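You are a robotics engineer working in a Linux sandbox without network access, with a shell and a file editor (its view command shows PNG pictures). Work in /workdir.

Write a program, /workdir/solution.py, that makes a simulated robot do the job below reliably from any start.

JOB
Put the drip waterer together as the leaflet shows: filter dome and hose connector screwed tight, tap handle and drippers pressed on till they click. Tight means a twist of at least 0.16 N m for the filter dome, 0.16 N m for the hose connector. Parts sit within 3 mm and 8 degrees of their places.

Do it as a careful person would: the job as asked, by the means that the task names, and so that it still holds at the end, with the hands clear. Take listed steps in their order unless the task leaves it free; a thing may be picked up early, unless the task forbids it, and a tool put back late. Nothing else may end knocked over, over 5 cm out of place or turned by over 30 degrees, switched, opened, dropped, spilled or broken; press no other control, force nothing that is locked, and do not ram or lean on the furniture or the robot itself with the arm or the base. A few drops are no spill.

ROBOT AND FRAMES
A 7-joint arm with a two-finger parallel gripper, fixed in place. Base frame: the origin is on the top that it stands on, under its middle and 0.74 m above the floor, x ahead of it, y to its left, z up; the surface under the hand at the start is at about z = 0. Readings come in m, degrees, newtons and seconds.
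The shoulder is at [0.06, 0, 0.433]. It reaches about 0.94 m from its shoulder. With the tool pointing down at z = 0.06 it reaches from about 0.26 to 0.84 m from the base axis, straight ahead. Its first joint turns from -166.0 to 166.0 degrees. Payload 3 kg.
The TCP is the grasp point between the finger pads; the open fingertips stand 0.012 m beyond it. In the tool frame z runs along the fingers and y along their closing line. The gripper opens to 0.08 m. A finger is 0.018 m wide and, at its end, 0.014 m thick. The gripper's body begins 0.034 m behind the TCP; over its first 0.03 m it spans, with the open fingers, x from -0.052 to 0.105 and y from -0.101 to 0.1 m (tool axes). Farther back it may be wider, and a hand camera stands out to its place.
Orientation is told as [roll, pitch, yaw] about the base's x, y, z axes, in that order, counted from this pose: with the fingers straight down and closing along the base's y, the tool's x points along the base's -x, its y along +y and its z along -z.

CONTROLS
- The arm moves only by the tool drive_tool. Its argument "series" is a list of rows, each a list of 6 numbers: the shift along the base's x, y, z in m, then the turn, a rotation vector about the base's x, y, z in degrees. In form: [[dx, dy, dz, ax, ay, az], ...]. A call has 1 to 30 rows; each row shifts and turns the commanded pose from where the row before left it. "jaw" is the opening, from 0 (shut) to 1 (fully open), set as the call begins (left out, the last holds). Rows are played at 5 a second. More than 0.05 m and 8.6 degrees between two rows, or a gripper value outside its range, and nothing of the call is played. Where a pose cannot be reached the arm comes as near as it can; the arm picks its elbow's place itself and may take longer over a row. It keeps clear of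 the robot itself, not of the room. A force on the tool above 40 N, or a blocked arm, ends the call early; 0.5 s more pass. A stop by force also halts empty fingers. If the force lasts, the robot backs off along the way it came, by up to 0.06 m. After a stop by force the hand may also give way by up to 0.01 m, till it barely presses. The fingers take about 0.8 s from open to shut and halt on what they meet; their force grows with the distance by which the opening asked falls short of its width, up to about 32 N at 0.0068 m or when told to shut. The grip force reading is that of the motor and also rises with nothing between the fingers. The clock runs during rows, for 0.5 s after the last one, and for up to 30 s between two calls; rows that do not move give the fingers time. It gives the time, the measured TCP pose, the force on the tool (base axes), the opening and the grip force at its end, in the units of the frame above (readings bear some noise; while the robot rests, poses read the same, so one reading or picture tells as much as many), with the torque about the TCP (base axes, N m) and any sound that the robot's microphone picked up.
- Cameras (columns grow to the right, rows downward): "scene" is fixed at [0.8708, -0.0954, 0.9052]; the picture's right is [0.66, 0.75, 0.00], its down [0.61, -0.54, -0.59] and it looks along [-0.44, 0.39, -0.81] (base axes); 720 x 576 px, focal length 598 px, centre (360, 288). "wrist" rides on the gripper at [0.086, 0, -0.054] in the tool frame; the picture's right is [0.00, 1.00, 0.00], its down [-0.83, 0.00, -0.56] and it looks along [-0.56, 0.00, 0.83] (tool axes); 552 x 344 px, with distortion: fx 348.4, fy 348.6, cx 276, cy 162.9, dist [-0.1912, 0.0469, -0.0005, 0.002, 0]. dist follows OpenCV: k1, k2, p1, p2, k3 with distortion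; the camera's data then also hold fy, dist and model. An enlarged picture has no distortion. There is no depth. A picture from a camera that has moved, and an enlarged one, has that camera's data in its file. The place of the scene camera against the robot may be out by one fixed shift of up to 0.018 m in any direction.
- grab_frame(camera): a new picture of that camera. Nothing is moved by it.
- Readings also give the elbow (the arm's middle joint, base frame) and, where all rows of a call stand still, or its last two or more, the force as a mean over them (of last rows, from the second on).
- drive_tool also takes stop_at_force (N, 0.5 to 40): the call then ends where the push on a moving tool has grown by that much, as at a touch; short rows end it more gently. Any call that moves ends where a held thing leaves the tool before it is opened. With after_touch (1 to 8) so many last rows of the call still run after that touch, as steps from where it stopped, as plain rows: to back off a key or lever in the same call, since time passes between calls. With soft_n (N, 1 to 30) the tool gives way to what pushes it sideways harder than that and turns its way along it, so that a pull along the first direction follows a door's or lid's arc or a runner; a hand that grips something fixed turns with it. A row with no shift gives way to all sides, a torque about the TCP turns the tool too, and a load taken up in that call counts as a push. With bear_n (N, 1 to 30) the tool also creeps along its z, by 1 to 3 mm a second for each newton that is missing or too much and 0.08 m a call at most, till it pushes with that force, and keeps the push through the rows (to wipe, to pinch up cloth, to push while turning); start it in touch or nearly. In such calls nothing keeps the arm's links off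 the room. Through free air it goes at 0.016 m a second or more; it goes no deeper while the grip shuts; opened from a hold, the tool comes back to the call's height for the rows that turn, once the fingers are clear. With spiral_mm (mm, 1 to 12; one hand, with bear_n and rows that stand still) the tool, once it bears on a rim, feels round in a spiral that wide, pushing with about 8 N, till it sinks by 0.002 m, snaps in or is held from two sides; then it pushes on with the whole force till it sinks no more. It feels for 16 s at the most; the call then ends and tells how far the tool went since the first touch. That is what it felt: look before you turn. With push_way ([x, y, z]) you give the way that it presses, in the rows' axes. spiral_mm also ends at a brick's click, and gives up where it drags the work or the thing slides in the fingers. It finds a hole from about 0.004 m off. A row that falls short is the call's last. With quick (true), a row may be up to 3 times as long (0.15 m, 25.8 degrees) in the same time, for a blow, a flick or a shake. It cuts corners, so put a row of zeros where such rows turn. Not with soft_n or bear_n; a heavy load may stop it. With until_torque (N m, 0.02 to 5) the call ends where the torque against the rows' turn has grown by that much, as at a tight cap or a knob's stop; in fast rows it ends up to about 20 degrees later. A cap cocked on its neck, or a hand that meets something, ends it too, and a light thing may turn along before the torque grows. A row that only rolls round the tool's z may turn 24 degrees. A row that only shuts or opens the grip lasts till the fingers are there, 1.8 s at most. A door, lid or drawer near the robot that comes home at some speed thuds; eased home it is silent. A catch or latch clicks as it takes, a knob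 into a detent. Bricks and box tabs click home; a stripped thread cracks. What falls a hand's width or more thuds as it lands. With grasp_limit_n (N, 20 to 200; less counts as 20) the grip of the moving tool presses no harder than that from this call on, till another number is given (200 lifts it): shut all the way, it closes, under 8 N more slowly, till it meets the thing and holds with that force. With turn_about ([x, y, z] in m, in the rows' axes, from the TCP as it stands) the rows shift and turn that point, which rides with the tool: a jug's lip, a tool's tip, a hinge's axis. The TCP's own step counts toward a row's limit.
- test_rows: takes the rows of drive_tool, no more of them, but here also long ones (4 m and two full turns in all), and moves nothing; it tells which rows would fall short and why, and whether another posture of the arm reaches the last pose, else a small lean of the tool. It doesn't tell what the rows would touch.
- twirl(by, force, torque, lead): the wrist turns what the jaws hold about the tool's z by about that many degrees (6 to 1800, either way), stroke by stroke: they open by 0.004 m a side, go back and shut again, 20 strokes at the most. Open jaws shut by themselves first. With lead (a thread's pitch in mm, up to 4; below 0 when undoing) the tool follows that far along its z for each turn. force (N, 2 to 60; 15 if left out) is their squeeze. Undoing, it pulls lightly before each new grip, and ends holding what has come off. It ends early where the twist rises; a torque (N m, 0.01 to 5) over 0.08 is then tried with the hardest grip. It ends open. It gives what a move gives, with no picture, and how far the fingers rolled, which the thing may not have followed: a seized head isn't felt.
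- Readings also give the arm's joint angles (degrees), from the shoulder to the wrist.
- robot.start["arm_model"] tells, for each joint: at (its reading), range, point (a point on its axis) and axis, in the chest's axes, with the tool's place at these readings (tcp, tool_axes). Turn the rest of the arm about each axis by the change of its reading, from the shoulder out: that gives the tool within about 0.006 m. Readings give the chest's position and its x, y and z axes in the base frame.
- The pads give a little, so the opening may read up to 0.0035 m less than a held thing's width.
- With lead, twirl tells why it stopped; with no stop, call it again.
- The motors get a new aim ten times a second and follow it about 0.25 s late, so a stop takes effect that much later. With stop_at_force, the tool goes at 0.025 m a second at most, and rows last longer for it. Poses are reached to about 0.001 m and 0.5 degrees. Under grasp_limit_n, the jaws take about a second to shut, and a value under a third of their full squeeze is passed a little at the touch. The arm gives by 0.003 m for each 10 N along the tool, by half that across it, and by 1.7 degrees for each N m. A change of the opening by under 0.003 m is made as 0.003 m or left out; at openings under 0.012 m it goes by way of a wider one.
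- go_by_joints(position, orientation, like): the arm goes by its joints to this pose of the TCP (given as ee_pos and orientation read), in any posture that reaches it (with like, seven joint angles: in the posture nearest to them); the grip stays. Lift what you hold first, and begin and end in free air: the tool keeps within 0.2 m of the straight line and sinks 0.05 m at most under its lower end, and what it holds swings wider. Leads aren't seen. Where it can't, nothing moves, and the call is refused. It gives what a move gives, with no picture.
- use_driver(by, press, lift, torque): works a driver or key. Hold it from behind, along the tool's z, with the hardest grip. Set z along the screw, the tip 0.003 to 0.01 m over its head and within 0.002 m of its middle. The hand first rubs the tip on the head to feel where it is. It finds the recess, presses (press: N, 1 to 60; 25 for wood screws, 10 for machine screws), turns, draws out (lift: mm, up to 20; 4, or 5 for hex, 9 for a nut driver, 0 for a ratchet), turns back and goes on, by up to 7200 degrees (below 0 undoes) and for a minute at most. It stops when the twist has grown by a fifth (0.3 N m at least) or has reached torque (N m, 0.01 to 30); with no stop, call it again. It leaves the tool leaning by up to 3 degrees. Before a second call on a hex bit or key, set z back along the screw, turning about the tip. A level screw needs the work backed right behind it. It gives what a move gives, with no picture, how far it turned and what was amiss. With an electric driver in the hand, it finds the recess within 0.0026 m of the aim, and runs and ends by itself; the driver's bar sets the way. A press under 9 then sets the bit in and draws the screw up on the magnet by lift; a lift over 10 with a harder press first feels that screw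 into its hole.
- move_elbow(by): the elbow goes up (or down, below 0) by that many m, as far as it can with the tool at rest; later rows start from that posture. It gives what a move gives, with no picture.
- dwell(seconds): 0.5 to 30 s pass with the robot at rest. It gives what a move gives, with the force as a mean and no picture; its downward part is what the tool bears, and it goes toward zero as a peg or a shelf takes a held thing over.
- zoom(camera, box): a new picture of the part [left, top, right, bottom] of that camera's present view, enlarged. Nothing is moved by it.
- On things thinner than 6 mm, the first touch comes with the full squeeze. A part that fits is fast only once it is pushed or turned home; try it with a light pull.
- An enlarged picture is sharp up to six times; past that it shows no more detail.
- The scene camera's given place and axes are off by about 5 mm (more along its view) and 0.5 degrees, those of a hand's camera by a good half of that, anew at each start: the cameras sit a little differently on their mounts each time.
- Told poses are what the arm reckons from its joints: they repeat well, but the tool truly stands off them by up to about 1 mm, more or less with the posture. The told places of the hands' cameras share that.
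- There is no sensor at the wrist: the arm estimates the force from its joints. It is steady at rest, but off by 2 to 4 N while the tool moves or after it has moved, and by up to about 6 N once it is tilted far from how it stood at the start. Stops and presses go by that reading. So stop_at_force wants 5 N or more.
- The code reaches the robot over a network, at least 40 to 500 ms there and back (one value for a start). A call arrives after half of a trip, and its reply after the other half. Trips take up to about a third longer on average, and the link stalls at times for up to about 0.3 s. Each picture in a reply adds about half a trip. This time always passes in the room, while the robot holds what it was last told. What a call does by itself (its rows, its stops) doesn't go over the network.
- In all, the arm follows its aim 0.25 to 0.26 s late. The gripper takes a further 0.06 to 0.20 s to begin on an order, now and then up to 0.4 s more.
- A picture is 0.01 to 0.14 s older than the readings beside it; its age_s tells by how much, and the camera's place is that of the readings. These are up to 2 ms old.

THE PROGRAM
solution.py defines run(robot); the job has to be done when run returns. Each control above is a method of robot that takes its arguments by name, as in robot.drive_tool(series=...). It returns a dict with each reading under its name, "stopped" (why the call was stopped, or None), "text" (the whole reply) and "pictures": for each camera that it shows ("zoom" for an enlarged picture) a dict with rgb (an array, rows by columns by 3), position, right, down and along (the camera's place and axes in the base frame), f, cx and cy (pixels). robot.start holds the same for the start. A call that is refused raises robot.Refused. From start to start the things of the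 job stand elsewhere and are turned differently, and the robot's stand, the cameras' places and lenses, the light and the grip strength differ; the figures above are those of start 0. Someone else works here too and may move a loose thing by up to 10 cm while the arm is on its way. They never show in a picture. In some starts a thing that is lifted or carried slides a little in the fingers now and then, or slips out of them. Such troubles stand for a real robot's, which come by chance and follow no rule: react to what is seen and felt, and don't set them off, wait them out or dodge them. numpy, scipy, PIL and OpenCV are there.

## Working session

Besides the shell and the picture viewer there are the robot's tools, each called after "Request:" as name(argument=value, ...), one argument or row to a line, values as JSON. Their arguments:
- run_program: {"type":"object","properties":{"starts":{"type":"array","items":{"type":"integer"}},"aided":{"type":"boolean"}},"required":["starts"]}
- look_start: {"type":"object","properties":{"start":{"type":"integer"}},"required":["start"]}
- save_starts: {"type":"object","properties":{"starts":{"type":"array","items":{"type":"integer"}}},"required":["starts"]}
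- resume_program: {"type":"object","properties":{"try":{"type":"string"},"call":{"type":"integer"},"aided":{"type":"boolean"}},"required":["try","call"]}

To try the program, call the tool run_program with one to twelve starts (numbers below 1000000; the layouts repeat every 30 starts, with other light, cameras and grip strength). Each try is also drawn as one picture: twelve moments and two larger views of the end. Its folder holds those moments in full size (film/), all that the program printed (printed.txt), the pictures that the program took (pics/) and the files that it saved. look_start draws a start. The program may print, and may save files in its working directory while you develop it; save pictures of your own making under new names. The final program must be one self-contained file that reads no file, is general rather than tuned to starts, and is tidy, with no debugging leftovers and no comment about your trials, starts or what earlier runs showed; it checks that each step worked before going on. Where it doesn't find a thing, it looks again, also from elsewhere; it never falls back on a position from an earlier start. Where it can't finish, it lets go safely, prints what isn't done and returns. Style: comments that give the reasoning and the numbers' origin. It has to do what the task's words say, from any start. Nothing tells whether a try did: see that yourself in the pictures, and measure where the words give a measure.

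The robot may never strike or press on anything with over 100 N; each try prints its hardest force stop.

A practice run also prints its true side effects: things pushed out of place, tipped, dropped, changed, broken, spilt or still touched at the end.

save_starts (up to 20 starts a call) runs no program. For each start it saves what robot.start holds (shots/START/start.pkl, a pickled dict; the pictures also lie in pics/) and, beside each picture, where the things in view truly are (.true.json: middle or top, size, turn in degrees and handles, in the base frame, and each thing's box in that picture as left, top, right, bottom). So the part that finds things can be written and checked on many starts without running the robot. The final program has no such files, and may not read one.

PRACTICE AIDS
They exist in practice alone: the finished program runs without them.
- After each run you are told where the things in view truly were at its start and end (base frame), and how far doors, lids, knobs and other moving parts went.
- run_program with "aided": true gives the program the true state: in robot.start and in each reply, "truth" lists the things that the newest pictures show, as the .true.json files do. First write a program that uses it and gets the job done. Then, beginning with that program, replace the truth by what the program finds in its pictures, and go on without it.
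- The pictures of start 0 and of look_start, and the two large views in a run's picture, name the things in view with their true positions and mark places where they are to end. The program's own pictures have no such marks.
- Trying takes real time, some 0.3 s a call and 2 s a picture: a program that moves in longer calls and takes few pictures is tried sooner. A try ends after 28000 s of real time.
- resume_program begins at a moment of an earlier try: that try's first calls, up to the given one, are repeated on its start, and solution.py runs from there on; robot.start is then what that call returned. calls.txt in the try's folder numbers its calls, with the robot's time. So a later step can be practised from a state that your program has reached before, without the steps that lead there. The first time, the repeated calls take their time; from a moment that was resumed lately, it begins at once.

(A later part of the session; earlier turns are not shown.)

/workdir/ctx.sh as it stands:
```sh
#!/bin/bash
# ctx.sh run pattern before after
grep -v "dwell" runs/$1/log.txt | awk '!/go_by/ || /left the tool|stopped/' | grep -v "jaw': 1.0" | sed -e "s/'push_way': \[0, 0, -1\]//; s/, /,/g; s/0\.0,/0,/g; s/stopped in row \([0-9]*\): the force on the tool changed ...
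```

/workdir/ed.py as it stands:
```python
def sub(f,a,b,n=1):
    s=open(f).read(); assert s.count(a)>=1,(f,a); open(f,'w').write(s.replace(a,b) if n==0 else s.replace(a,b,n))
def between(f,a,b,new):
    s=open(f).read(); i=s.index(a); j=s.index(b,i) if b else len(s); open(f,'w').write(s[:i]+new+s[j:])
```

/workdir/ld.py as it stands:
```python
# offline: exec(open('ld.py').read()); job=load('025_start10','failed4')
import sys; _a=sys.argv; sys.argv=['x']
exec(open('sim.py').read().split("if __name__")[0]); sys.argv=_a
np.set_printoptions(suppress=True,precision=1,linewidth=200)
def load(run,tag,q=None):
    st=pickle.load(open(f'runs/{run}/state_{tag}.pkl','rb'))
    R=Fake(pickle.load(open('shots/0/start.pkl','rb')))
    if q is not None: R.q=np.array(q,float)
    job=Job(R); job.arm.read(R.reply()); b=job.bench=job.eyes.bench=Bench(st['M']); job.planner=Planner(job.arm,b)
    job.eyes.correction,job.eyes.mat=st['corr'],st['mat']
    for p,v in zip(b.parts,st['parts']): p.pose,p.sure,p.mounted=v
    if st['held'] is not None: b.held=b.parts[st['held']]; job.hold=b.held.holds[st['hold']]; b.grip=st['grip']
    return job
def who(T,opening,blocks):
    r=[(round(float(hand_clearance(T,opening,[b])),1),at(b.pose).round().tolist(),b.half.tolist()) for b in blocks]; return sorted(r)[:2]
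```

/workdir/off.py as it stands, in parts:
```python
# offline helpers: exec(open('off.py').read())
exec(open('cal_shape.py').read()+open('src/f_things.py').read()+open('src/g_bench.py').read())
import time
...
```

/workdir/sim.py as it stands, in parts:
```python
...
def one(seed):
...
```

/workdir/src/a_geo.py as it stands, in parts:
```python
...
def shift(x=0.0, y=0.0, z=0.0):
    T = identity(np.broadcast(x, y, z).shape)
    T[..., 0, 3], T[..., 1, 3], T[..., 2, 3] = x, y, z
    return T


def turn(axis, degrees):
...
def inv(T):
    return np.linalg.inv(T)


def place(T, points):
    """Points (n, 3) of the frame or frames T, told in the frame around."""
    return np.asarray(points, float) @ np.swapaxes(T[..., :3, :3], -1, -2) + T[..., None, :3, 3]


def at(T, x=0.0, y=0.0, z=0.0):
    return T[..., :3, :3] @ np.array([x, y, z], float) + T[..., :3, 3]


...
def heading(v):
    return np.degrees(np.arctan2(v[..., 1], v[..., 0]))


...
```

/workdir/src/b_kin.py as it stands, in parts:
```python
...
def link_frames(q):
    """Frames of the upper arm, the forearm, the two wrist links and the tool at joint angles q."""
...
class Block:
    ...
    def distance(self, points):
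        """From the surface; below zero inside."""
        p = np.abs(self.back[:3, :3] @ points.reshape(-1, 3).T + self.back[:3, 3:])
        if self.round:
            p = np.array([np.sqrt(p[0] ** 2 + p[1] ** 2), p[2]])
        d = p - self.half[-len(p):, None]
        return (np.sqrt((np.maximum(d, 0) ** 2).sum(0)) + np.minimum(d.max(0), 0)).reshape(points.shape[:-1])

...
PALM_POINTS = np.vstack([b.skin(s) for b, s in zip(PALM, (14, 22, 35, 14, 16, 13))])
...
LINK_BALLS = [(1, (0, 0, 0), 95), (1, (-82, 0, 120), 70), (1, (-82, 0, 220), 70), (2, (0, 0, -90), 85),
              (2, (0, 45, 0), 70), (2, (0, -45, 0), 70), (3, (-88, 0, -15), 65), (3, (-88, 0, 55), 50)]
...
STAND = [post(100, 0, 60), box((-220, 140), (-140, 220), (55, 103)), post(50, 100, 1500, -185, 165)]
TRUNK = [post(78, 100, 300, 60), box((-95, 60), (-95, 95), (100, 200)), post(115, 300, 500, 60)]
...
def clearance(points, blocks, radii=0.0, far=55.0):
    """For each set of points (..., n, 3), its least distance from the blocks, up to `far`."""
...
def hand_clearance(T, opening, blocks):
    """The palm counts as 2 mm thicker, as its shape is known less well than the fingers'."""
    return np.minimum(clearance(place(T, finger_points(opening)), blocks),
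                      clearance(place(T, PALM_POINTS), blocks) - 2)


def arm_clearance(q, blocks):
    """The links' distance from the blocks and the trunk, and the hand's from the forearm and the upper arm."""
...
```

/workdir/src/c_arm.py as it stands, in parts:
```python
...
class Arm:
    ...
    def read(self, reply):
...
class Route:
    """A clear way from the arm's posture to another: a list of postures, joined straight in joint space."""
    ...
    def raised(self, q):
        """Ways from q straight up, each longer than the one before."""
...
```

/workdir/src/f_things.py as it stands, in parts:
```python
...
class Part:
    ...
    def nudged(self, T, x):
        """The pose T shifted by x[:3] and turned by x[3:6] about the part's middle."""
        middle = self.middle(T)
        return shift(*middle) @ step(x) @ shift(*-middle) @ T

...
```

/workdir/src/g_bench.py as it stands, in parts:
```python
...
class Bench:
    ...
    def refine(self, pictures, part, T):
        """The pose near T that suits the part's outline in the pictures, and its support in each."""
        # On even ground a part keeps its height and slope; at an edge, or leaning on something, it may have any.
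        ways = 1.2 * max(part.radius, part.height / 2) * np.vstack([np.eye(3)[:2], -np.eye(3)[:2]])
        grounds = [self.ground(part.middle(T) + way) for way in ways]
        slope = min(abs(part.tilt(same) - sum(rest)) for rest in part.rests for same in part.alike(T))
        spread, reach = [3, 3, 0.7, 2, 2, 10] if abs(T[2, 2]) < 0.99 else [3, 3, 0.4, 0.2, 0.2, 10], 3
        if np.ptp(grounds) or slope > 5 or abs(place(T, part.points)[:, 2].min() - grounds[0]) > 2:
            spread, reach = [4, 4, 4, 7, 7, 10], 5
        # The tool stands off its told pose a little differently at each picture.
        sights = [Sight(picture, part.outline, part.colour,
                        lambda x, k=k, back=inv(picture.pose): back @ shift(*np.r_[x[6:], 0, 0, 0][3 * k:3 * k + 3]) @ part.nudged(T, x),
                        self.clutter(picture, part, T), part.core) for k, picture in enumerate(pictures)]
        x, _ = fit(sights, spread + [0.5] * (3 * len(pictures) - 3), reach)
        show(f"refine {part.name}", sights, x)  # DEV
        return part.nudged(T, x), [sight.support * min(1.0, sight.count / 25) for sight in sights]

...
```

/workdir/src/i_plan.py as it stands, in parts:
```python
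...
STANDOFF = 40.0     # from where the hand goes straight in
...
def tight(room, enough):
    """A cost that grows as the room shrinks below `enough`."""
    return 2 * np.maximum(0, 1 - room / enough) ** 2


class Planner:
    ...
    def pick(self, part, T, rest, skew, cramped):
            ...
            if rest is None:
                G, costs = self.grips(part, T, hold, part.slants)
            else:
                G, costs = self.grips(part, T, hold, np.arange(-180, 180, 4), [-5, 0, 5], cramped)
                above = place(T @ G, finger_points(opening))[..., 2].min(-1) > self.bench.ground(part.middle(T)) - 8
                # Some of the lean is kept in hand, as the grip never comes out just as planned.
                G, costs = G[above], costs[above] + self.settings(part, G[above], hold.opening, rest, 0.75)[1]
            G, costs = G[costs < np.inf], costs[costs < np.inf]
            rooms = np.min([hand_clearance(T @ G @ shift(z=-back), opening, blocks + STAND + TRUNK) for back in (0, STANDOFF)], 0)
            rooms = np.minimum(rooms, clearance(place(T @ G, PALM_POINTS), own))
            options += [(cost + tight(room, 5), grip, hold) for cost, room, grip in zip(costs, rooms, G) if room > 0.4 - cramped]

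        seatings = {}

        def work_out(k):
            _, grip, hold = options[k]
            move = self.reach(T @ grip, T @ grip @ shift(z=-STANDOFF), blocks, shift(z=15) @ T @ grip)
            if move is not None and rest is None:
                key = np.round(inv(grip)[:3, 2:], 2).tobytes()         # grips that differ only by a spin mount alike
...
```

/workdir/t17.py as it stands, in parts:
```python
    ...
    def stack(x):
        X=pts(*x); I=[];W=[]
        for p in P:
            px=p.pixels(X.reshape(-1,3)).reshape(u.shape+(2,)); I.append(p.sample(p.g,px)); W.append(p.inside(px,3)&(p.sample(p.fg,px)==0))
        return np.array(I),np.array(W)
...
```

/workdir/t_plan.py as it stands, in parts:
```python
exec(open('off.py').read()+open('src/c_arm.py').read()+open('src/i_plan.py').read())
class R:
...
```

```bash
cd /workdir && ./ctx.sh 033_start128 "handle was missed" 4 0 3 150 | grep -v "^recheck\|^pick\|^--"; ./ctx.sh 033_start128 "before the white" 6 0 1 170;  ./ctx.sh 033_start128 "red dripper has slipped" 6 0 1 170; OMP_NUM_THREADS=1 python sim.py 10 11 -x 2>&1 | grep "line" | cut -c1-100 | tail -6; grep "^take tap\|^located tap" runs/033_start128/log.txt | tail -7
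```

```text
   . 823.1 drive [-0.7,0.6,-7.8,-0.1,-0.3,-0.0] {'stop_at_force': 7} [458.7,241.5,25.4] [0.1,-0.2,-107.2] F [1.1,-0.5,1.0] T [0.12,0.21,0.02] w 69.9 0
   . 824.4 drive [0,0,0,0,0,0.0] {'jaw': 0,'grasp_limit_n': 200} [458.7,241.5,25.4] [0.1,-0.2,-107.2] F [1.1,-0.5,1.0] T [0.11,0.2,0.02] w 33.4 25.5  
   . 825.8 drive [0,0,0,0,0,0.0] {'jaw': 0.875} [458.7,241.5,25.4] [0.1,-0.2,-107.2] F [1.0,-0.4,1.0] T [0.12,0.2,0.01] w 70.4 0.0  
TROUBLE the tap handle was missed
   . 853.1 drive [-0,-0.7,-8.3,-0.2,0.2,0.0] {'stop_at_force': 7} [463.2,237.1,22.3] [0.1,-3.6,-104.3] F [-0.2,-0.3,-0.4] T [0.15,0.14,0.12] w 74.1 0.
   . 854.4 drive [0,0,0,0,0,0.0] {'jaw': 0,'grasp_limit_n': 200} [463.2,236.3,21.6] [-0.4,-4.0,-104.3] F [-0.8,-0.4,0.2] T [0.09,-0.05,0.15] w 32.2 24
   . 855.7 drive [0,0,0,0,0,0.0] {'jaw': 0.925} [463.3,236.3,21.6] [-0.4,-4.0,-104.3] F [-0.7,-0.5,0.1] T [0.08,-0.07,0.16] w 74.3 0.1  
TROUBLE the tap handle was missed
   . 881.9 drive [-0.5,-0.6,-7.5,0.1,0.1,-0.2] {'stop_at_force': 7} [466.6,227.8,25.4] [-0.2,-3.9,-110.0] F [0.6,-2.0,0.1] T [0.17,0.19,0.12] w 74.1 0
   . 883.4 drive [0,0,0,0,0,0.0] {'jaw': 0,'grasp_limit_n': 200} [466.6,227.9,25.4] [-0.3,-3.5,-109.9] F [1.0,-1.5,0.7] T [0.14,0.26,0.01] w 15.9 25.1
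   . 884.9 drive [0,0,0,0,0,0.0] {'jaw': 0.925} [466.6,227.9,25.4] [-0.3,-3.5,-109.9] F [1.0,-1.5,0.7] T [0.12,0.25,0.0] w 73.8 0.2  
TROUBLE the tap handle was missed
take white dripper z (89,0) 16.0 2.85
   . 1424.5 drive [0,0,0,0,0,0.0] {'jaw': 0.5875} [691.2,433.3,120.5] [-0.1,0.3,60.1] F [0.9,-0.9,0.3] T [0.22,0.19,0.09] w 46.7 0.0  
recheck [0.94,0.92,0.67] [0.15,0.34,-0.82,-1.64,3.41,2.19]
   . 1430.1 drive [-1.1,8.8,-30.3,-1.5,3.4,2.4]  [702.8,445.1,35.1] [3.8,-15.5,106.3] F [1.7,-0.4,-0.9] T [0.07,0.31,0.0] w 46.7 0.1  ['out of reach,approached as far as 
   . 1433.6 drive [-0.3,3.3,-10.7,-0.3,0.3,-0.2] {'stop_at_force': 7} [699.2,445.6,26.2] [3.7,-15.5,105.8] F [1.2,-1.7,-0.6] T [0.05,0.27,-0.02] w 46.7 0.2  
pick error [1.26,4.15,-1.94,0.52,-0.19,0.23]
TROUBLE the fingers met something before the white dripper
recheck [0.92,0.98,1.0] [0.38,-0.02,-0.16,-0.22,0,-0.11]
   . 1071.6 drive [3.1,13.9,-28.6,-0.2,0.1,0.1]  [807.1,247.5,30.6] [0.2,-26.7,78.6] F [1.8,0.3,-1.3] T [-0.04,0.34,0.11] w 33.1 0.0  
   . 1074.4 drive [1.4,3.8,-7.2,-0.1,-0.2,-0.1] {'stop_at_force': 7} [809.4,251.1,23.3] [0.1,-26.8,78.6] F [1.7,-0.9,-1.2] T [0.08,0.15,0.21] w 33.1 0.1  
pick error [0.08,-0.95,0.05,-0.12,-0.16,0.05]
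   . 1075.7 drive [0,0,0,0,0,0.0] {'jaw': 0,'grasp_limit_n': 200} [809.4,251.1,23.4] [-0.4,-26.8,78.9] F [2.1,-0.6,-1.2] T [0.06,0.18,0.15] w 17.9 25.5  
   . 1077.2 drive [0,0,20,0,0,0.0]  [809.2,251.2,43.4] [-0.4,-26.8,78.9] F [2.6,1.0,-1.2] T [-0.11,0.4,0.02] w 0.0 18.6 stopped in row 3: the held thing left the tool; th
TROUBLE the red dripper has slipped out
  File "/workdir/sim.py", line 70, in one
  File "<string>", line 1737, in fetch
  File "<string>", line 1707, in put
  File "<string>", line 380, in travel
  File "<string>", line 416, in stops
  File "<string>", line 476, in find
take tap handle x (97, 0) 3.87 5.72
located tap handle [462.63, 215.47, 22.64] tilt 179.63 heading -18.68
take tap handle x (97, 0) 11.63 4.79
located tap handle [107.73, 429.17, 16.03] tilt 97.44 heading -20.01
take tap handle x (0, 0) 29.44 5.56
located tap handle [108.28, 427.62, 22.27] tilt 0.15 heading 30.68
take tap handle y None 9.97 2.59
```

```bash
cd /workdir && python - <<'E'
from ed import *
sub('src/g_bench.py','''        return part.nudged(T, x), [sight''','''        found = part.nudged(T, x)
        if part.round:          # its spin doesn't show, so the fit must not change it
            found = found @ turn("z", -heading((inv(T) @ found)[:2, 0]))
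        return found, [sight''')
sub('src/i_plan.py','''            rooms = np.min([hand_clearance(T @ G @ shift(z=-back), opening, blocks + STAND + TRUNK) for back in (0, STANDOFF)], 0)
            rooms = np.minimum(rooms, clearance(place(T @ G, PALM_POINTS), own))
''','''            rooms, near = (np.min([hand_clearance(T @ G @ shift(z=-back), opening, things) for back in (0, STANDOFF)], 0)
                           for things in (blocks, STAND + TRUNK))
            rooms = np.min([rooms, near, clearance(place(T @ G, PALM_POINTS), own)], 0)
            costs = costs + 2 * tight(near, 25)         # the robot may refuse to come that close to itself
''')
E
cat > t20.py <<'E'
exec(open('ld.py').read())
f=Route.find
def find(self):
    try: return f(self)
    except NoWay:
        print('room',self.room,'low',self.low)
        for q in self.ends:
            F=link_frames(q); balls=np.stack([at(F[k],*m) for k,m,_ in LINK_BALLS]); r=np.array([x[2] for x in LINK_BALLS])
            print(q.round(),at(F[-1]).round(),(np.min([b.distance(balls) for b in TRUNK],0)-r).round()[2:],arm_clearance(q,self.blocks+STAND).round(),hand_clearance(F[-1],31,STAND+TRUNK).round(),len(self.raised(q)))
        raise
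Route.find=find
print(one(10))
E
OMP_NUM_THREADS=1 python t20.py
```

```text
room [ 7.7 23.7] low [22.5 29. ]
[   9.   31.   -7.  162.  -88.   25. -133.] [237. -21.  52.] [78. 47.  1. 91. 71. 86.] 16.0 14.0 1
[-13.  59.  -6.  89. -10.  85. -12.] [ 497. -194.   51.] [314. 338. 399. 412. 483. 456.] 55.0 53.0 6
10 ring:M0 cart:M0 dome:M0 conn:s31 **there is no clear way to the next pose @[ -56. -148.] r186 t109** hand:s57M0 red:s49M9 bla:r0s36M0 gre:s36M0 whi:s29M0 22s
```

```bash
cd /workdir && ls && wc -l src/*.py
```

```text
at.py
build.py
cal.pkl
cal_man.py
cal_shape.py
cn.py
ctx.sh
dm.py
ed.py
ex2.py
ex3.py
ex_base.py
final_v1.py
lay.pkl
ld.py
lg.py
m1.py
m2.py
m3.py
m4.py
m5.py
m6.py
m7.py
mc.py
mont.py
off.py
pics
rect.py
runs
shots
sim.py
sim1.txt
sl.py
solution.py
src
src_0500
start0
t1.py
t10.py
t11.py
t12.py
t13.py
t14.py
t15.py
t16.py
t17.py
t18.py
t19.py
t2.py
t20.py
t3.py
t4.py
t5.py
t6.py
t7.py
t8.py
t9.py
t_close.py
t_find.py
t_parts.py
t_plan.py
tb.py
tr.py
tw.py
v
zp.py
   104 src/a_geo.py
   187 src/b_kin.py
   210 src/c_arm.py
    53 src/dev.py
   195 src/e_see.py
   259 src/f_things.py
   176 src/g_bench.py
   244 src/h_eyes.py
   240 src/i_plan.py
   384 src/j_job.py
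  2052 total
```

```bash
cd /workdir && cat src/b_kin.py src/c_arm.py
```

```text
# ---------------------------------------------------------------------------
# The arm's kinematics. The lengths are the distances between the joint axes
# that robot.start["arm_model"] tells; the joints turn about z y z y z y z.
# ---------------------------------------------------------------------------

SHOULDER = np.array([60.0, 0.0, 433.0])
UPPER_ARM = np.array([82.5, 0.0, 316.0])
FOREARM = np.array([-82.5, 0.0, 384.0])
WRIST_TO_TCP = np.array([-88.0, 0.0, 207.0])
JOINT_LOW = np.array([-164.0, -99.0, -164.0, 6.0, -164.0, -33.0, -209.0])
JOINT_HIGH = np.array([164.0, 99.0, 164.0, 174.0, 164.0, 179.0, 119.0])
FINGERS_DOWN = turn("y", 180.0)      # the pose that the robot calls orientation [0, 0, 0]


def link_frames(q):
    """Frames of the upper arm, the forearm, the two wrist links and the tool at joint angles q."""
    q = np.moveaxis(np.asarray(q, float), -1, 0)
    upper = shift(*SHOULDER) @ turn("z", q[0]) @ turn("y", q[1]) @ turn("z", q[2])
    fore = upper @ shift(*UPPER_ARM) @ turn("y", q[3])
    wrist = fore @ shift(*FOREARM) @ turn("z", q[4])
    bent = wrist @ turn("y", q[5])
    return upper, fore, wrist, bent, bent @ shift(*WRIST_TO_TCP) @ turn("z", q[6])


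def tool_pose(q):
    return link_frames(q)[-1]


def joint_margin(q):
    return np.minimum(q - JOINT_LOW, JOINT_HIGH - q)


def postures(T, last=np.arange(-204.0, 116.0, 4.0)):
    """Joint angles (n, 7) that reach the tool pose T, in closed form for each angle of the last joint."""
    bent = T @ turn("z", -last) @ shift(*-WRIST_TO_TCP)
    w = np.einsum("nji,nj->ni", bent[:, :3, :3], bent[:, :3, 3] - SHOULDER)
    a, b = length(UPPER_ARM), length(FOREARM)
    cosine = (length(w) ** 2 - a * a - b * b) / (2 * a * b)
    elbow = np.degrees(np.arccos(np.clip(cosine, -1, 1))) + angle(UPPER_ARM, FOREARM)
    u = turn("y", -elbow)[:, :3, :3] @ UPPER_ARM + FOREARM
    sine = -w[:, 1] / u[:, 0]
    ok = (np.abs(cosine) < 1) & (np.abs(sine) < 1)
    bent, w, u, elbow, last = bent[ok], w[ok], u[ok], elbow[ok], last[ok]
    roll = np.degrees(np.arcsin(sine[ok]))
    found = []
    for q5 in (roll, wrap(180 - roll)):
        q6 = wrap(np.degrees(np.arctan2(u[:, 0] * np.cos(np.radians(q5)), u[:, 2]) - np.arctan2(w[:, 0], w[:, 2])))
        R = bent @ turn("y", -q6) @ turn("z", -q5) @ turn("y", -elbow)
        q1, q2 = heading(R[:, :2, 2]), angle(R[:, :3, 2], UP)
        q3 = np.degrees(np.arctan2(R[:, 2, 1], -R[:, 2, 0]))
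        found.append(np.c_[q1, q2, q3, elbow, q5, q6, last])
        found.append(np.c_[wrap(q1 + 180), -q2, wrap(q3 + 180), elbow, q5, q6, last])
    q = np.vstack(found)
    return q[joint_margin(q).min(1) > 2]


def follow(q, T):
    """The posture at pose T that the least joint motion from q leads to, as in a straight move; or None."""
    q = np.array(q, float)
    weight = np.r_[np.ones(3), np.full(3, 4.0)]       # one degree counts as 4 mm
    for _ in range(25):
        upper, fore, wrist, bent, tool = link_frames(q)
        error = difference(tool, T) * weight
        if length(error) < 0.1:
            return q if joint_margin(q).min() > 1 else None
        axes = np.array([UP, turn("z", q[0])[:3, 1], upper[:3, 2], fore[:3, 1], wrist[:3, 2], bent[:3, 1], tool[:3, 2]])
        levers = tool[:3, 3] - np.array([F[:3, 3] for F in (upper, upper, upper, fore, wrist, wrist, tool)])
        J = (np.c_[np.radians(np.cross(axes, levers)), axes] * weight).T
        dq = J.T @ np.linalg.solve(J @ J.T + 0.02 * np.eye(6), error)
        q += dq / max(1.0, np.abs(dq).max() / 8)
    return None


def awkwardness(q):
    """Low for postures with the elbow up, a plain wrist and room left in every joint."""
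    cramped = np.sum(np.maximum(0, 1 - joint_margin(q) / [30, 20, 30, 12, 30, 20, 30]) ** 2, -1)
    straight = np.maximum(0, 1 - (q[..., 3] - 27) / 25) ** 2
    return 4 * cramped + 2 * straight + (q[..., 2] / 70) ** 2 + (q[..., 4] / 110) ** 2


# ---------------------------------------------------------------------------
# What the robot has to keep clear of, and its own shape.
# ---------------------------------------------------------------------------

@dataclass
class Block:
    """A box, or a cylinder round its z, with its middle at `pose`."""
    pose: np.ndarray
    half: np.ndarray
    round: bool = False

    def __post_init__(self):
        self.back, self.span = inv(self.pose), length(self.half)

    def moved(self, T, grown=0.0):
        return Block(T @ self.pose, self.half + grown, self.round)

    def distance(self, points):
        """From the surface; below zero inside."""
        p = np.abs(self.back[:3, :3] @ points.reshape(-1, 3).T + self.back[:3, 3:])
        if self.round:
            p = np.array([np.sqrt(p[0] ** 2 + p[1] ** 2), p[2]])
        d = p - self.half[-len(p):, None]
        return (np.sqrt((np.maximum(d, 0) ** 2).sum(0)) + np.minimum(d.max(0), 0)).reshape(points.shape[:-1])

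    def skin(self, spacing):
        """Points all over the surface."""
        counts = np.ceil(2 * self.half / spacing).astype(int) + 1
        p = np.stack(grid(*[np.linspace(-1, 1, n) for n in counts]), -1)
        p = p[np.abs(p).max(1) > 0.999]
        if self.round:
            p[:, :2] = unit(p[:, :2]) * np.abs(p[:, :2]).max(1, keepdims=True)
        return place(self.pose, p * self.half)


def box(xs, ys, zs):
    low, high = np.array([xs, ys, zs], float).T
    return Block(shift(*(low + high) / 2), (high - low) / 2)


def post(radius, z0, z1, x=0.0, y=0.0):
    return Block(shift(x, y, (z0 + z1) / 2), np.array([radius, radius, (z1 - z0) / 2]), True)


# The hand in its own axes: the robot's description, refined from a side view of the hand.
CAMERA_HOUSING = Block(shift(93.5, 0, -67.5) @ turn("y", -34.1), np.array([13.0, 17.0, 13.0]))
PALM = [
    box((-20, 20), (-102, 102), (-60, -34)),
    box((-29, 29), (-102, 102), (-107, -60)),
    box((-45, 45), (-102, 102), (-155, -107)),
    box((-52, -29), (-19, 19), (-84, -47)),
    Block(shift(57, 0, -86) @ turn("y", -23.0), np.array([32.0, 6.0, 6.0])),
    CAMERA_HOUSING,
]
PALM_POINTS = np.vstack([b.skin(s) for b, s in zip(PALM, (14, 22, 35, 14, 16, 13))])
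# One finger with its pad at y = 0; the corners of its tip are cut off by 3 mm.
FINGER = [box((-6, 6), (0, 14), (9, 12)), box((-9, 9), (0, 14.5), (-8, 9)),
          box((-10, 10), (0, 21), (-20, -8)), box((-11, 11), (0, 27), (-34, -20))]
FINGER_POINTS = np.vstack([b.skin(s) for b, s in zip(FINGER, (7, 9, 12, 14))])
# Balls round the links: the link's number in link_frames, the middle there, the radius.
LINK_BALLS = [(1, (0, 0, 0), 95), (1, (-82, 0, 120), 70), (1, (-82, 0, 220), 70), (2, (0, 0, -90), 85),
              (2, (0, 45, 0), 70), (2, (0, -45, 0), 70), (3, (-88, 0, -15), 65), (3, (-88, 0, 55), 50)]
# The robot's stand as the scene camera shows it: foot, plate and the pole on the plate; then the trunk.
STAND = [post(100, 0, 60), box((-220, 140), (-140, 220), (55, 103)), post(50, 100, 1500, -185, 165)]
TRUNK = [post(78, 100, 300, 60), box((-95, 60), (-95, 95), (100, 200)), post(115, 300, 500, 60)]


def finger_points(opening):
    one = FINGER_POINTS + [0, opening / 2, 0]
    return np.vstack([one, one * [1, -1, 1]])


def clearance(points, blocks, radii=0.0, far=55.0):
    """For each set of points (..., n, 3), its least distance from the blocks, up to `far`."""
    shape = points.shape[:-2]
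    points = points.reshape((-1,) + points.shape[-2:])
    middle = points.mean(1)
    reach = (length(points - middle[:, None]) + radii).max(1)
    least = np.full(len(points), far)
    # Most blocks are too far off to matter, which the ball round each of them shows cheaply.
    apart = length(middle[:, None] - np.reshape([block.pose[:3, 3] for block in blocks], (-1, 3))) - reach[:, None]
    for block, gap in zip(blocks, apart.min(0, initial=np.inf)):
        if gap - block.span < far:
            near = block.distance(middle) - reach < least
            if near.any():
                least[near] = np.minimum(least[near], (block.distance(points[near]) - radii).min(-1))
    return least.reshape(shape)


def hand_clearance(T, opening, blocks):
    """The palm counts as 2 mm thicker, as its shape is known less well than the fingers'."""
    return np.minimum(clearance(place(T, finger_points(opening)), blocks),
                      clearance(place(T, PALM_POINTS), blocks) - 2)


def arm_clearance(q, blocks):
    """The links' distance from the blocks and the trunk, and the hand's from the forearm and the upper arm."""
    frames = link_frames(q)
    balls = np.stack([at(frames[link], *middle) for link, middle, _ in LINK_BALLS], -2)
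    radii = np.array([radius for _, _, radius in LINK_BALLS], float)
    corners = place(frames[-1], [(100, 0, -70), (0, 90, -60), (0, -90, -60), (0, 90, -140), (0, -90, -140)])
    own = np.concatenate([balls[..., :4, :], place(frames[0], [(0, 0, 150), (0, 0, 250)])], -2)
    folded = length(corners[..., None, :] - own[..., None, :, :]).min((-1, -2)) - 90
    trunk = clearance(balls[..., 2:, :], TRUNK, radii[2:]) + 15        # both shapes are drawn generously
    return np.minimum(clearance(balls, blocks, radii), np.minimum(folded, trunk))


# ---------------------------------------------------------------------------
# Moving the arm.
# ---------------------------------------------------------------------------

class Trouble(Exception):
    """A step did not work out; whoever asked for it looks again and tries anew."""


class NoWay(Trouble):
    """No way was found for a move; the arm has not touched anything."""


class Lost(Trouble):
    """A search of the whole bench has not found the part."""


class Arm:
    def __init__(self, robot):
        self.robot = robot
        self.load = np.zeros((0, 3))        # surface points of what the fingers hold, in the tool's axes
        self.random = np.random.default_rng(0)
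        self.heard = ""
        self.read(robot.start)

    def read(self, reply):
        self.reply = reply
        R = Rotation.from_euler("xyz", reply["orientation"], degrees=True).as_matrix()
        self.pose = frame(R @ FINGERS_DOWN[:3, :3], 1000 * np.array(reply["ee_pos"]))
        self.joints = np.array(reply["joint angles"])
        self.opening = 1000 * reply["grip_width"]
        self.force, self.twist = np.array(reply["force"]), reply["wrist_torque"][2]
        self.heard += "".join(line for line in reply["text"].splitlines() if line.startswith("heard"))
        return reply

    def call(self, control, **arguments):
        try:
            reply = getattr(self.robot, control)(**arguments)
        except self.robot.Refused as refusal:
            log("refused", control, np.array(arguments.get("like", 0.0)), self.joints)  # DEV
            raise NoWay(f"{control} was refused: {refusal}") from None
        trace(control, arguments, reply)  # DEV
        return self.read(reply)

    def drive(self, rows, **options):
        """drive_tool, with the rows' shifts in mm."""
        series = np.reshape(rows, (-1, 6)) * np.r_[np.full(3, 0.001), np.ones(3)]
        return self.call("drive_tool", series=series.tolist(), **options)

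    def wait(self, seconds=0.5):
        return self.call("dwell", seconds=seconds)

    def grip(self, opening, **options):
        return self.drive(np.zeros(6), jaw=float(np.clip(opening / 80, 0, 1)), **options)

    def slide(self, T, stride=15.0, **options):
        """Straight to the pose T, `stride` mm a row."""
        d = difference(self.pose, T)
        n = int(np.clip(np.ceil(max(length(d[:3]) / stride, length(d[3:]) / 5)), 1, 28))
        return self.drive([d / n] * n + [np.zeros(6)], **options)

    def feel(self, T, force=5):
        """Towards T until something is touched; at 5 mm a second the stop's lag adds only a millimetre."""
        return self.slide(T, stride=1.0, stop_at_force=force)

    def bear(self, force, aside=(0, 0), **options):
        """Presses straight down with that force, while it moves `aside`."""
        return self.drive([np.r_[aside, np.zeros(4)] / 8] * 8, bear_n=force, push_way=[0, 0, -1], **options)

    def swing(self, axis, degrees, pace, **options):
        """Turns about the vertical through the point `axis`, `pace` degrees a row. Returns how far it got."""
        start, n = self.pose, int(np.ceil(abs(degrees) / pace))
        poses = shift(*axis) @ turn("z", np.linspace(0, degrees, n + 1)) @ shift(*-axis) @ start
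        self.drive([difference(a, b) for a, b in zip(poses, poses[1:])] + [np.zeros(6)], **options)
        return abs(difference(start, self.pose)[5])

    def room(self, q, blocks):
        """How far the robot and its load stay from everything in the postures q."""
        T = tool_pose(q)
        least = np.minimum(hand_clearance(T, self.opening, blocks + STAND + TRUNK), arm_clearance(q, blocks + STAND))
        if len(self.load):
            least = np.minimum(least, clearance(place(T, self.load), blocks + STAND + TRUNK))
        return least

    def lowest(self, T):
        return place(T, np.vstack([finger_points(self.opening), PALM_POINTS[::7], self.load]))[..., 2].min(-1)

    def travel(self, goal, blocks, wanted=18.0):
        """To the posture `goal`, keeping `wanted` mm from the blocks."""
        for q in Route(self, goal, blocks, wanted).stops():
            T = tool_pose(q)
            turned = Rotation.from_matrix(T[:3, :3] @ FINGERS_DOWN[:3, :3]).as_euler("xyz", degrees=True)
            reply = self.call("go_by_joints", position=(T[:3, 3] / 1000).tolist(),
                              orientation=turned.tolist(), like=q.tolist())
            if reply["stopped"] or length(self.pose[:3, 3] - T[:3, 3]) > 10:
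                raise Trouble(f"the arm was stopped on its way: {reply['stopped']}")

    def choices(self, T, blocks, wanted=8.0):
        """Clear postures for the pose T with their costs: the handiest first, each well unlike those before."""
        q = postures(T)
        change = np.abs(q - self.joints)
        cost = awkwardness(q) + change.sum(1) / 600 + change[:, :6].sum(1) / 300 * (len(self.load) > 0)
        while np.isfinite(cost).any():
            k = np.argmin(cost)
            clear = arm_clearance(q[k], blocks + STAND) > wanted
            if clear:
                yield q[k], cost[k]
            cost[np.abs(q - q[k]).max(1) < (35 if clear else 15)] = np.inf


class Route:
    """A clear way from the arm's posture to another: a list of postures, joined straight in joint space."""

    def __init__(self, arm, goal, blocks, wanted):
        self.arm, self.blocks, self.wanted = arm, blocks, wanted
        self.ends = np.array([arm.joints, goal])
        poses = tool_pose(self.ends)
        self.places, self.room, self.low = at(poses), arm.room(self.ends, blocks) - 1, arm.lowest(poses) - 4
        # The empty hand stays over the tallest loose part (68 mm), wherever that may have been moved to.
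        # A part is carried low and slowly, so that it doesn't bounce or roll far if it should fall.
        self.loaded = len(arm.load) > 0
        self.cruise, self.stride = (45.0, 45.0) if self.loaded else (75.0, np.inf)
        log("route room", self.room) if self.room.min() < 0 else 0  # DEV

    def stops(self):
        way = self.find()
        return self.divided(self.lowered(self.divided(way)) if self.loaded else way)[1:]

    def clear(self, a, b):
        q = np.linspace(a, b, 2 + int(np.abs(a - b).max() / 2))
        # Near its two ends a way can't have more room than the ends have themselves.
        T = tool_pose(q)
        gone = at(T)[:, None] - self.places
        away = np.maximum(length(gone) - 60, length(gone[..., :2]) * (self.room < 8))
        need = np.minimum(self.wanted, (self.room + 0.2 * away).min(1))
        height = np.minimum(self.cruise, (self.low + 0.4 * length(gone[..., :2])).min(1))
        return (self.arm.lowest(T) >= height).all() and all(
            (self.arm.room(q[k::4], self.blocks) >= need[k::4]).all() for k in range(min(4, len(q))))

    def arched(self, rise):
        """The joints turn evenly, but the TCP is drawn to the straight line, arched up by `rise`; or None."""
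        way = list(np.linspace(*self.ends, 7))
        for k in range(1, len(way) - 1):
            share = k / (len(way) - 1)
            aim = self.places[0] + share * (self.places[1] - self.places[0]) + rise * np.sin(np.pi * share) ** 0.5 * UP
            way[k] = follow(way[k], frame(tool_pose(way[k])[:3, :3], aim))
            if way[k] is None:
                return None
        return way

    def raised(self, q):
        """Ways from q straight up, each longer than the one before."""
        ways, T = [[q]], tool_pose(q)
        for rise in (30, 60, 100, 150, 220):
            q = follow(q, shift(z=rise) @ T)
            if q is None or not self.clear(ways[-1][-1], q):
                break
            ways.append(ways[-1] + [q])
        return ways

    def find(self):
        (start, goal), random = self.ends, self.arm.random
        if self.clear(start, goal):
            return [start, goal]
        for rise in (0, 25, 60, 110) * self.loaded:
            way = self.arched(rise)
            if way and all(self.clear(a, b) for a, b in zip(way, way[1:])):
                return way
        trees = self.raised(start), self.raised(goal)
        for out, back in sorted(itertools.product(*trees), key=lambda pair: len(pair[0]) ** 3 + len(pair[1]) ** 3)[1:]:
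            if self.clear(out[-1], back[-1]):
                return self.shortened(out + back[::-1])
        # Otherwise ways grow from both ends towards chance postures with the hand high, until two of them meet.
        for tries in range(500):
            aim = start + random.uniform() * (goal - start)
            aim[[1, 3]] += random.uniform() * (np.array([0, 110]) - aim[[1, 3]])
            aim = np.clip(aim + random.normal(0, 8 + tries / 15, 7), JOINT_LOW + 6, JOINT_HIGH - 6)
            tree = trees[tries % 2]
            way = min(tree, key=lambda way: length(way[-1] - aim))
            q = way[-1] + (aim - way[-1]) * random.choice([0.1, 0.3, 1.0])
            if self.clear(way[-1], q):
                tree.append(way + [q])
                out, back = (min(tree, key=lambda way: length(way[-1] - q)) for tree in trees)
                if self.clear(out[-1], back[-1]):
                    return self.shortened(out + back[::-1])
        raise NoWay("there is no clear way to the next pose")

    def shortened(self, way):
        if len(way) < 3:
            return way
        k = next(k for k in range(len(way) - 1, 0, -1) if k == 1 or self.clear(way[0], way[k]))
        return way[:1] + self.shortened(way[k:])

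    def divided(self, way):
        """In pieces short enough that the arm keeps to the checked way, and gathers no speed with a part."""
        stops = way[:1]
        for q in way[1:]:
            path = length(np.diff(at(tool_pose(np.linspace(stops[-1], q, 9))), axis=0)).sum()
            pieces = max(path / self.stride, np.max(np.abs(q - stops[-1]) / [40, 30, 40, 40, 60, 50, 90]))
            stops += list(np.linspace(stops[-1], q, int(np.ceil(pieces - 0.01)) + 1)[1:])
        return stops

    def lowered(self, way):
        """With every stop let down as far as the way stays clear."""
        for drop in (60, 60, 30, 30, 15, 15, 8):
            for k in range(1, len(way) - 1):
                T = shift(z=-drop) @ tool_pose(way[k])
                q = follow(way[k], T) if self.arm.lowest(T) > self.low.min() else None
                if q is not None and self.clear(way[k - 1], q) and self.clear(q, way[k + 1]):
                    way[k] = q
        return way
```

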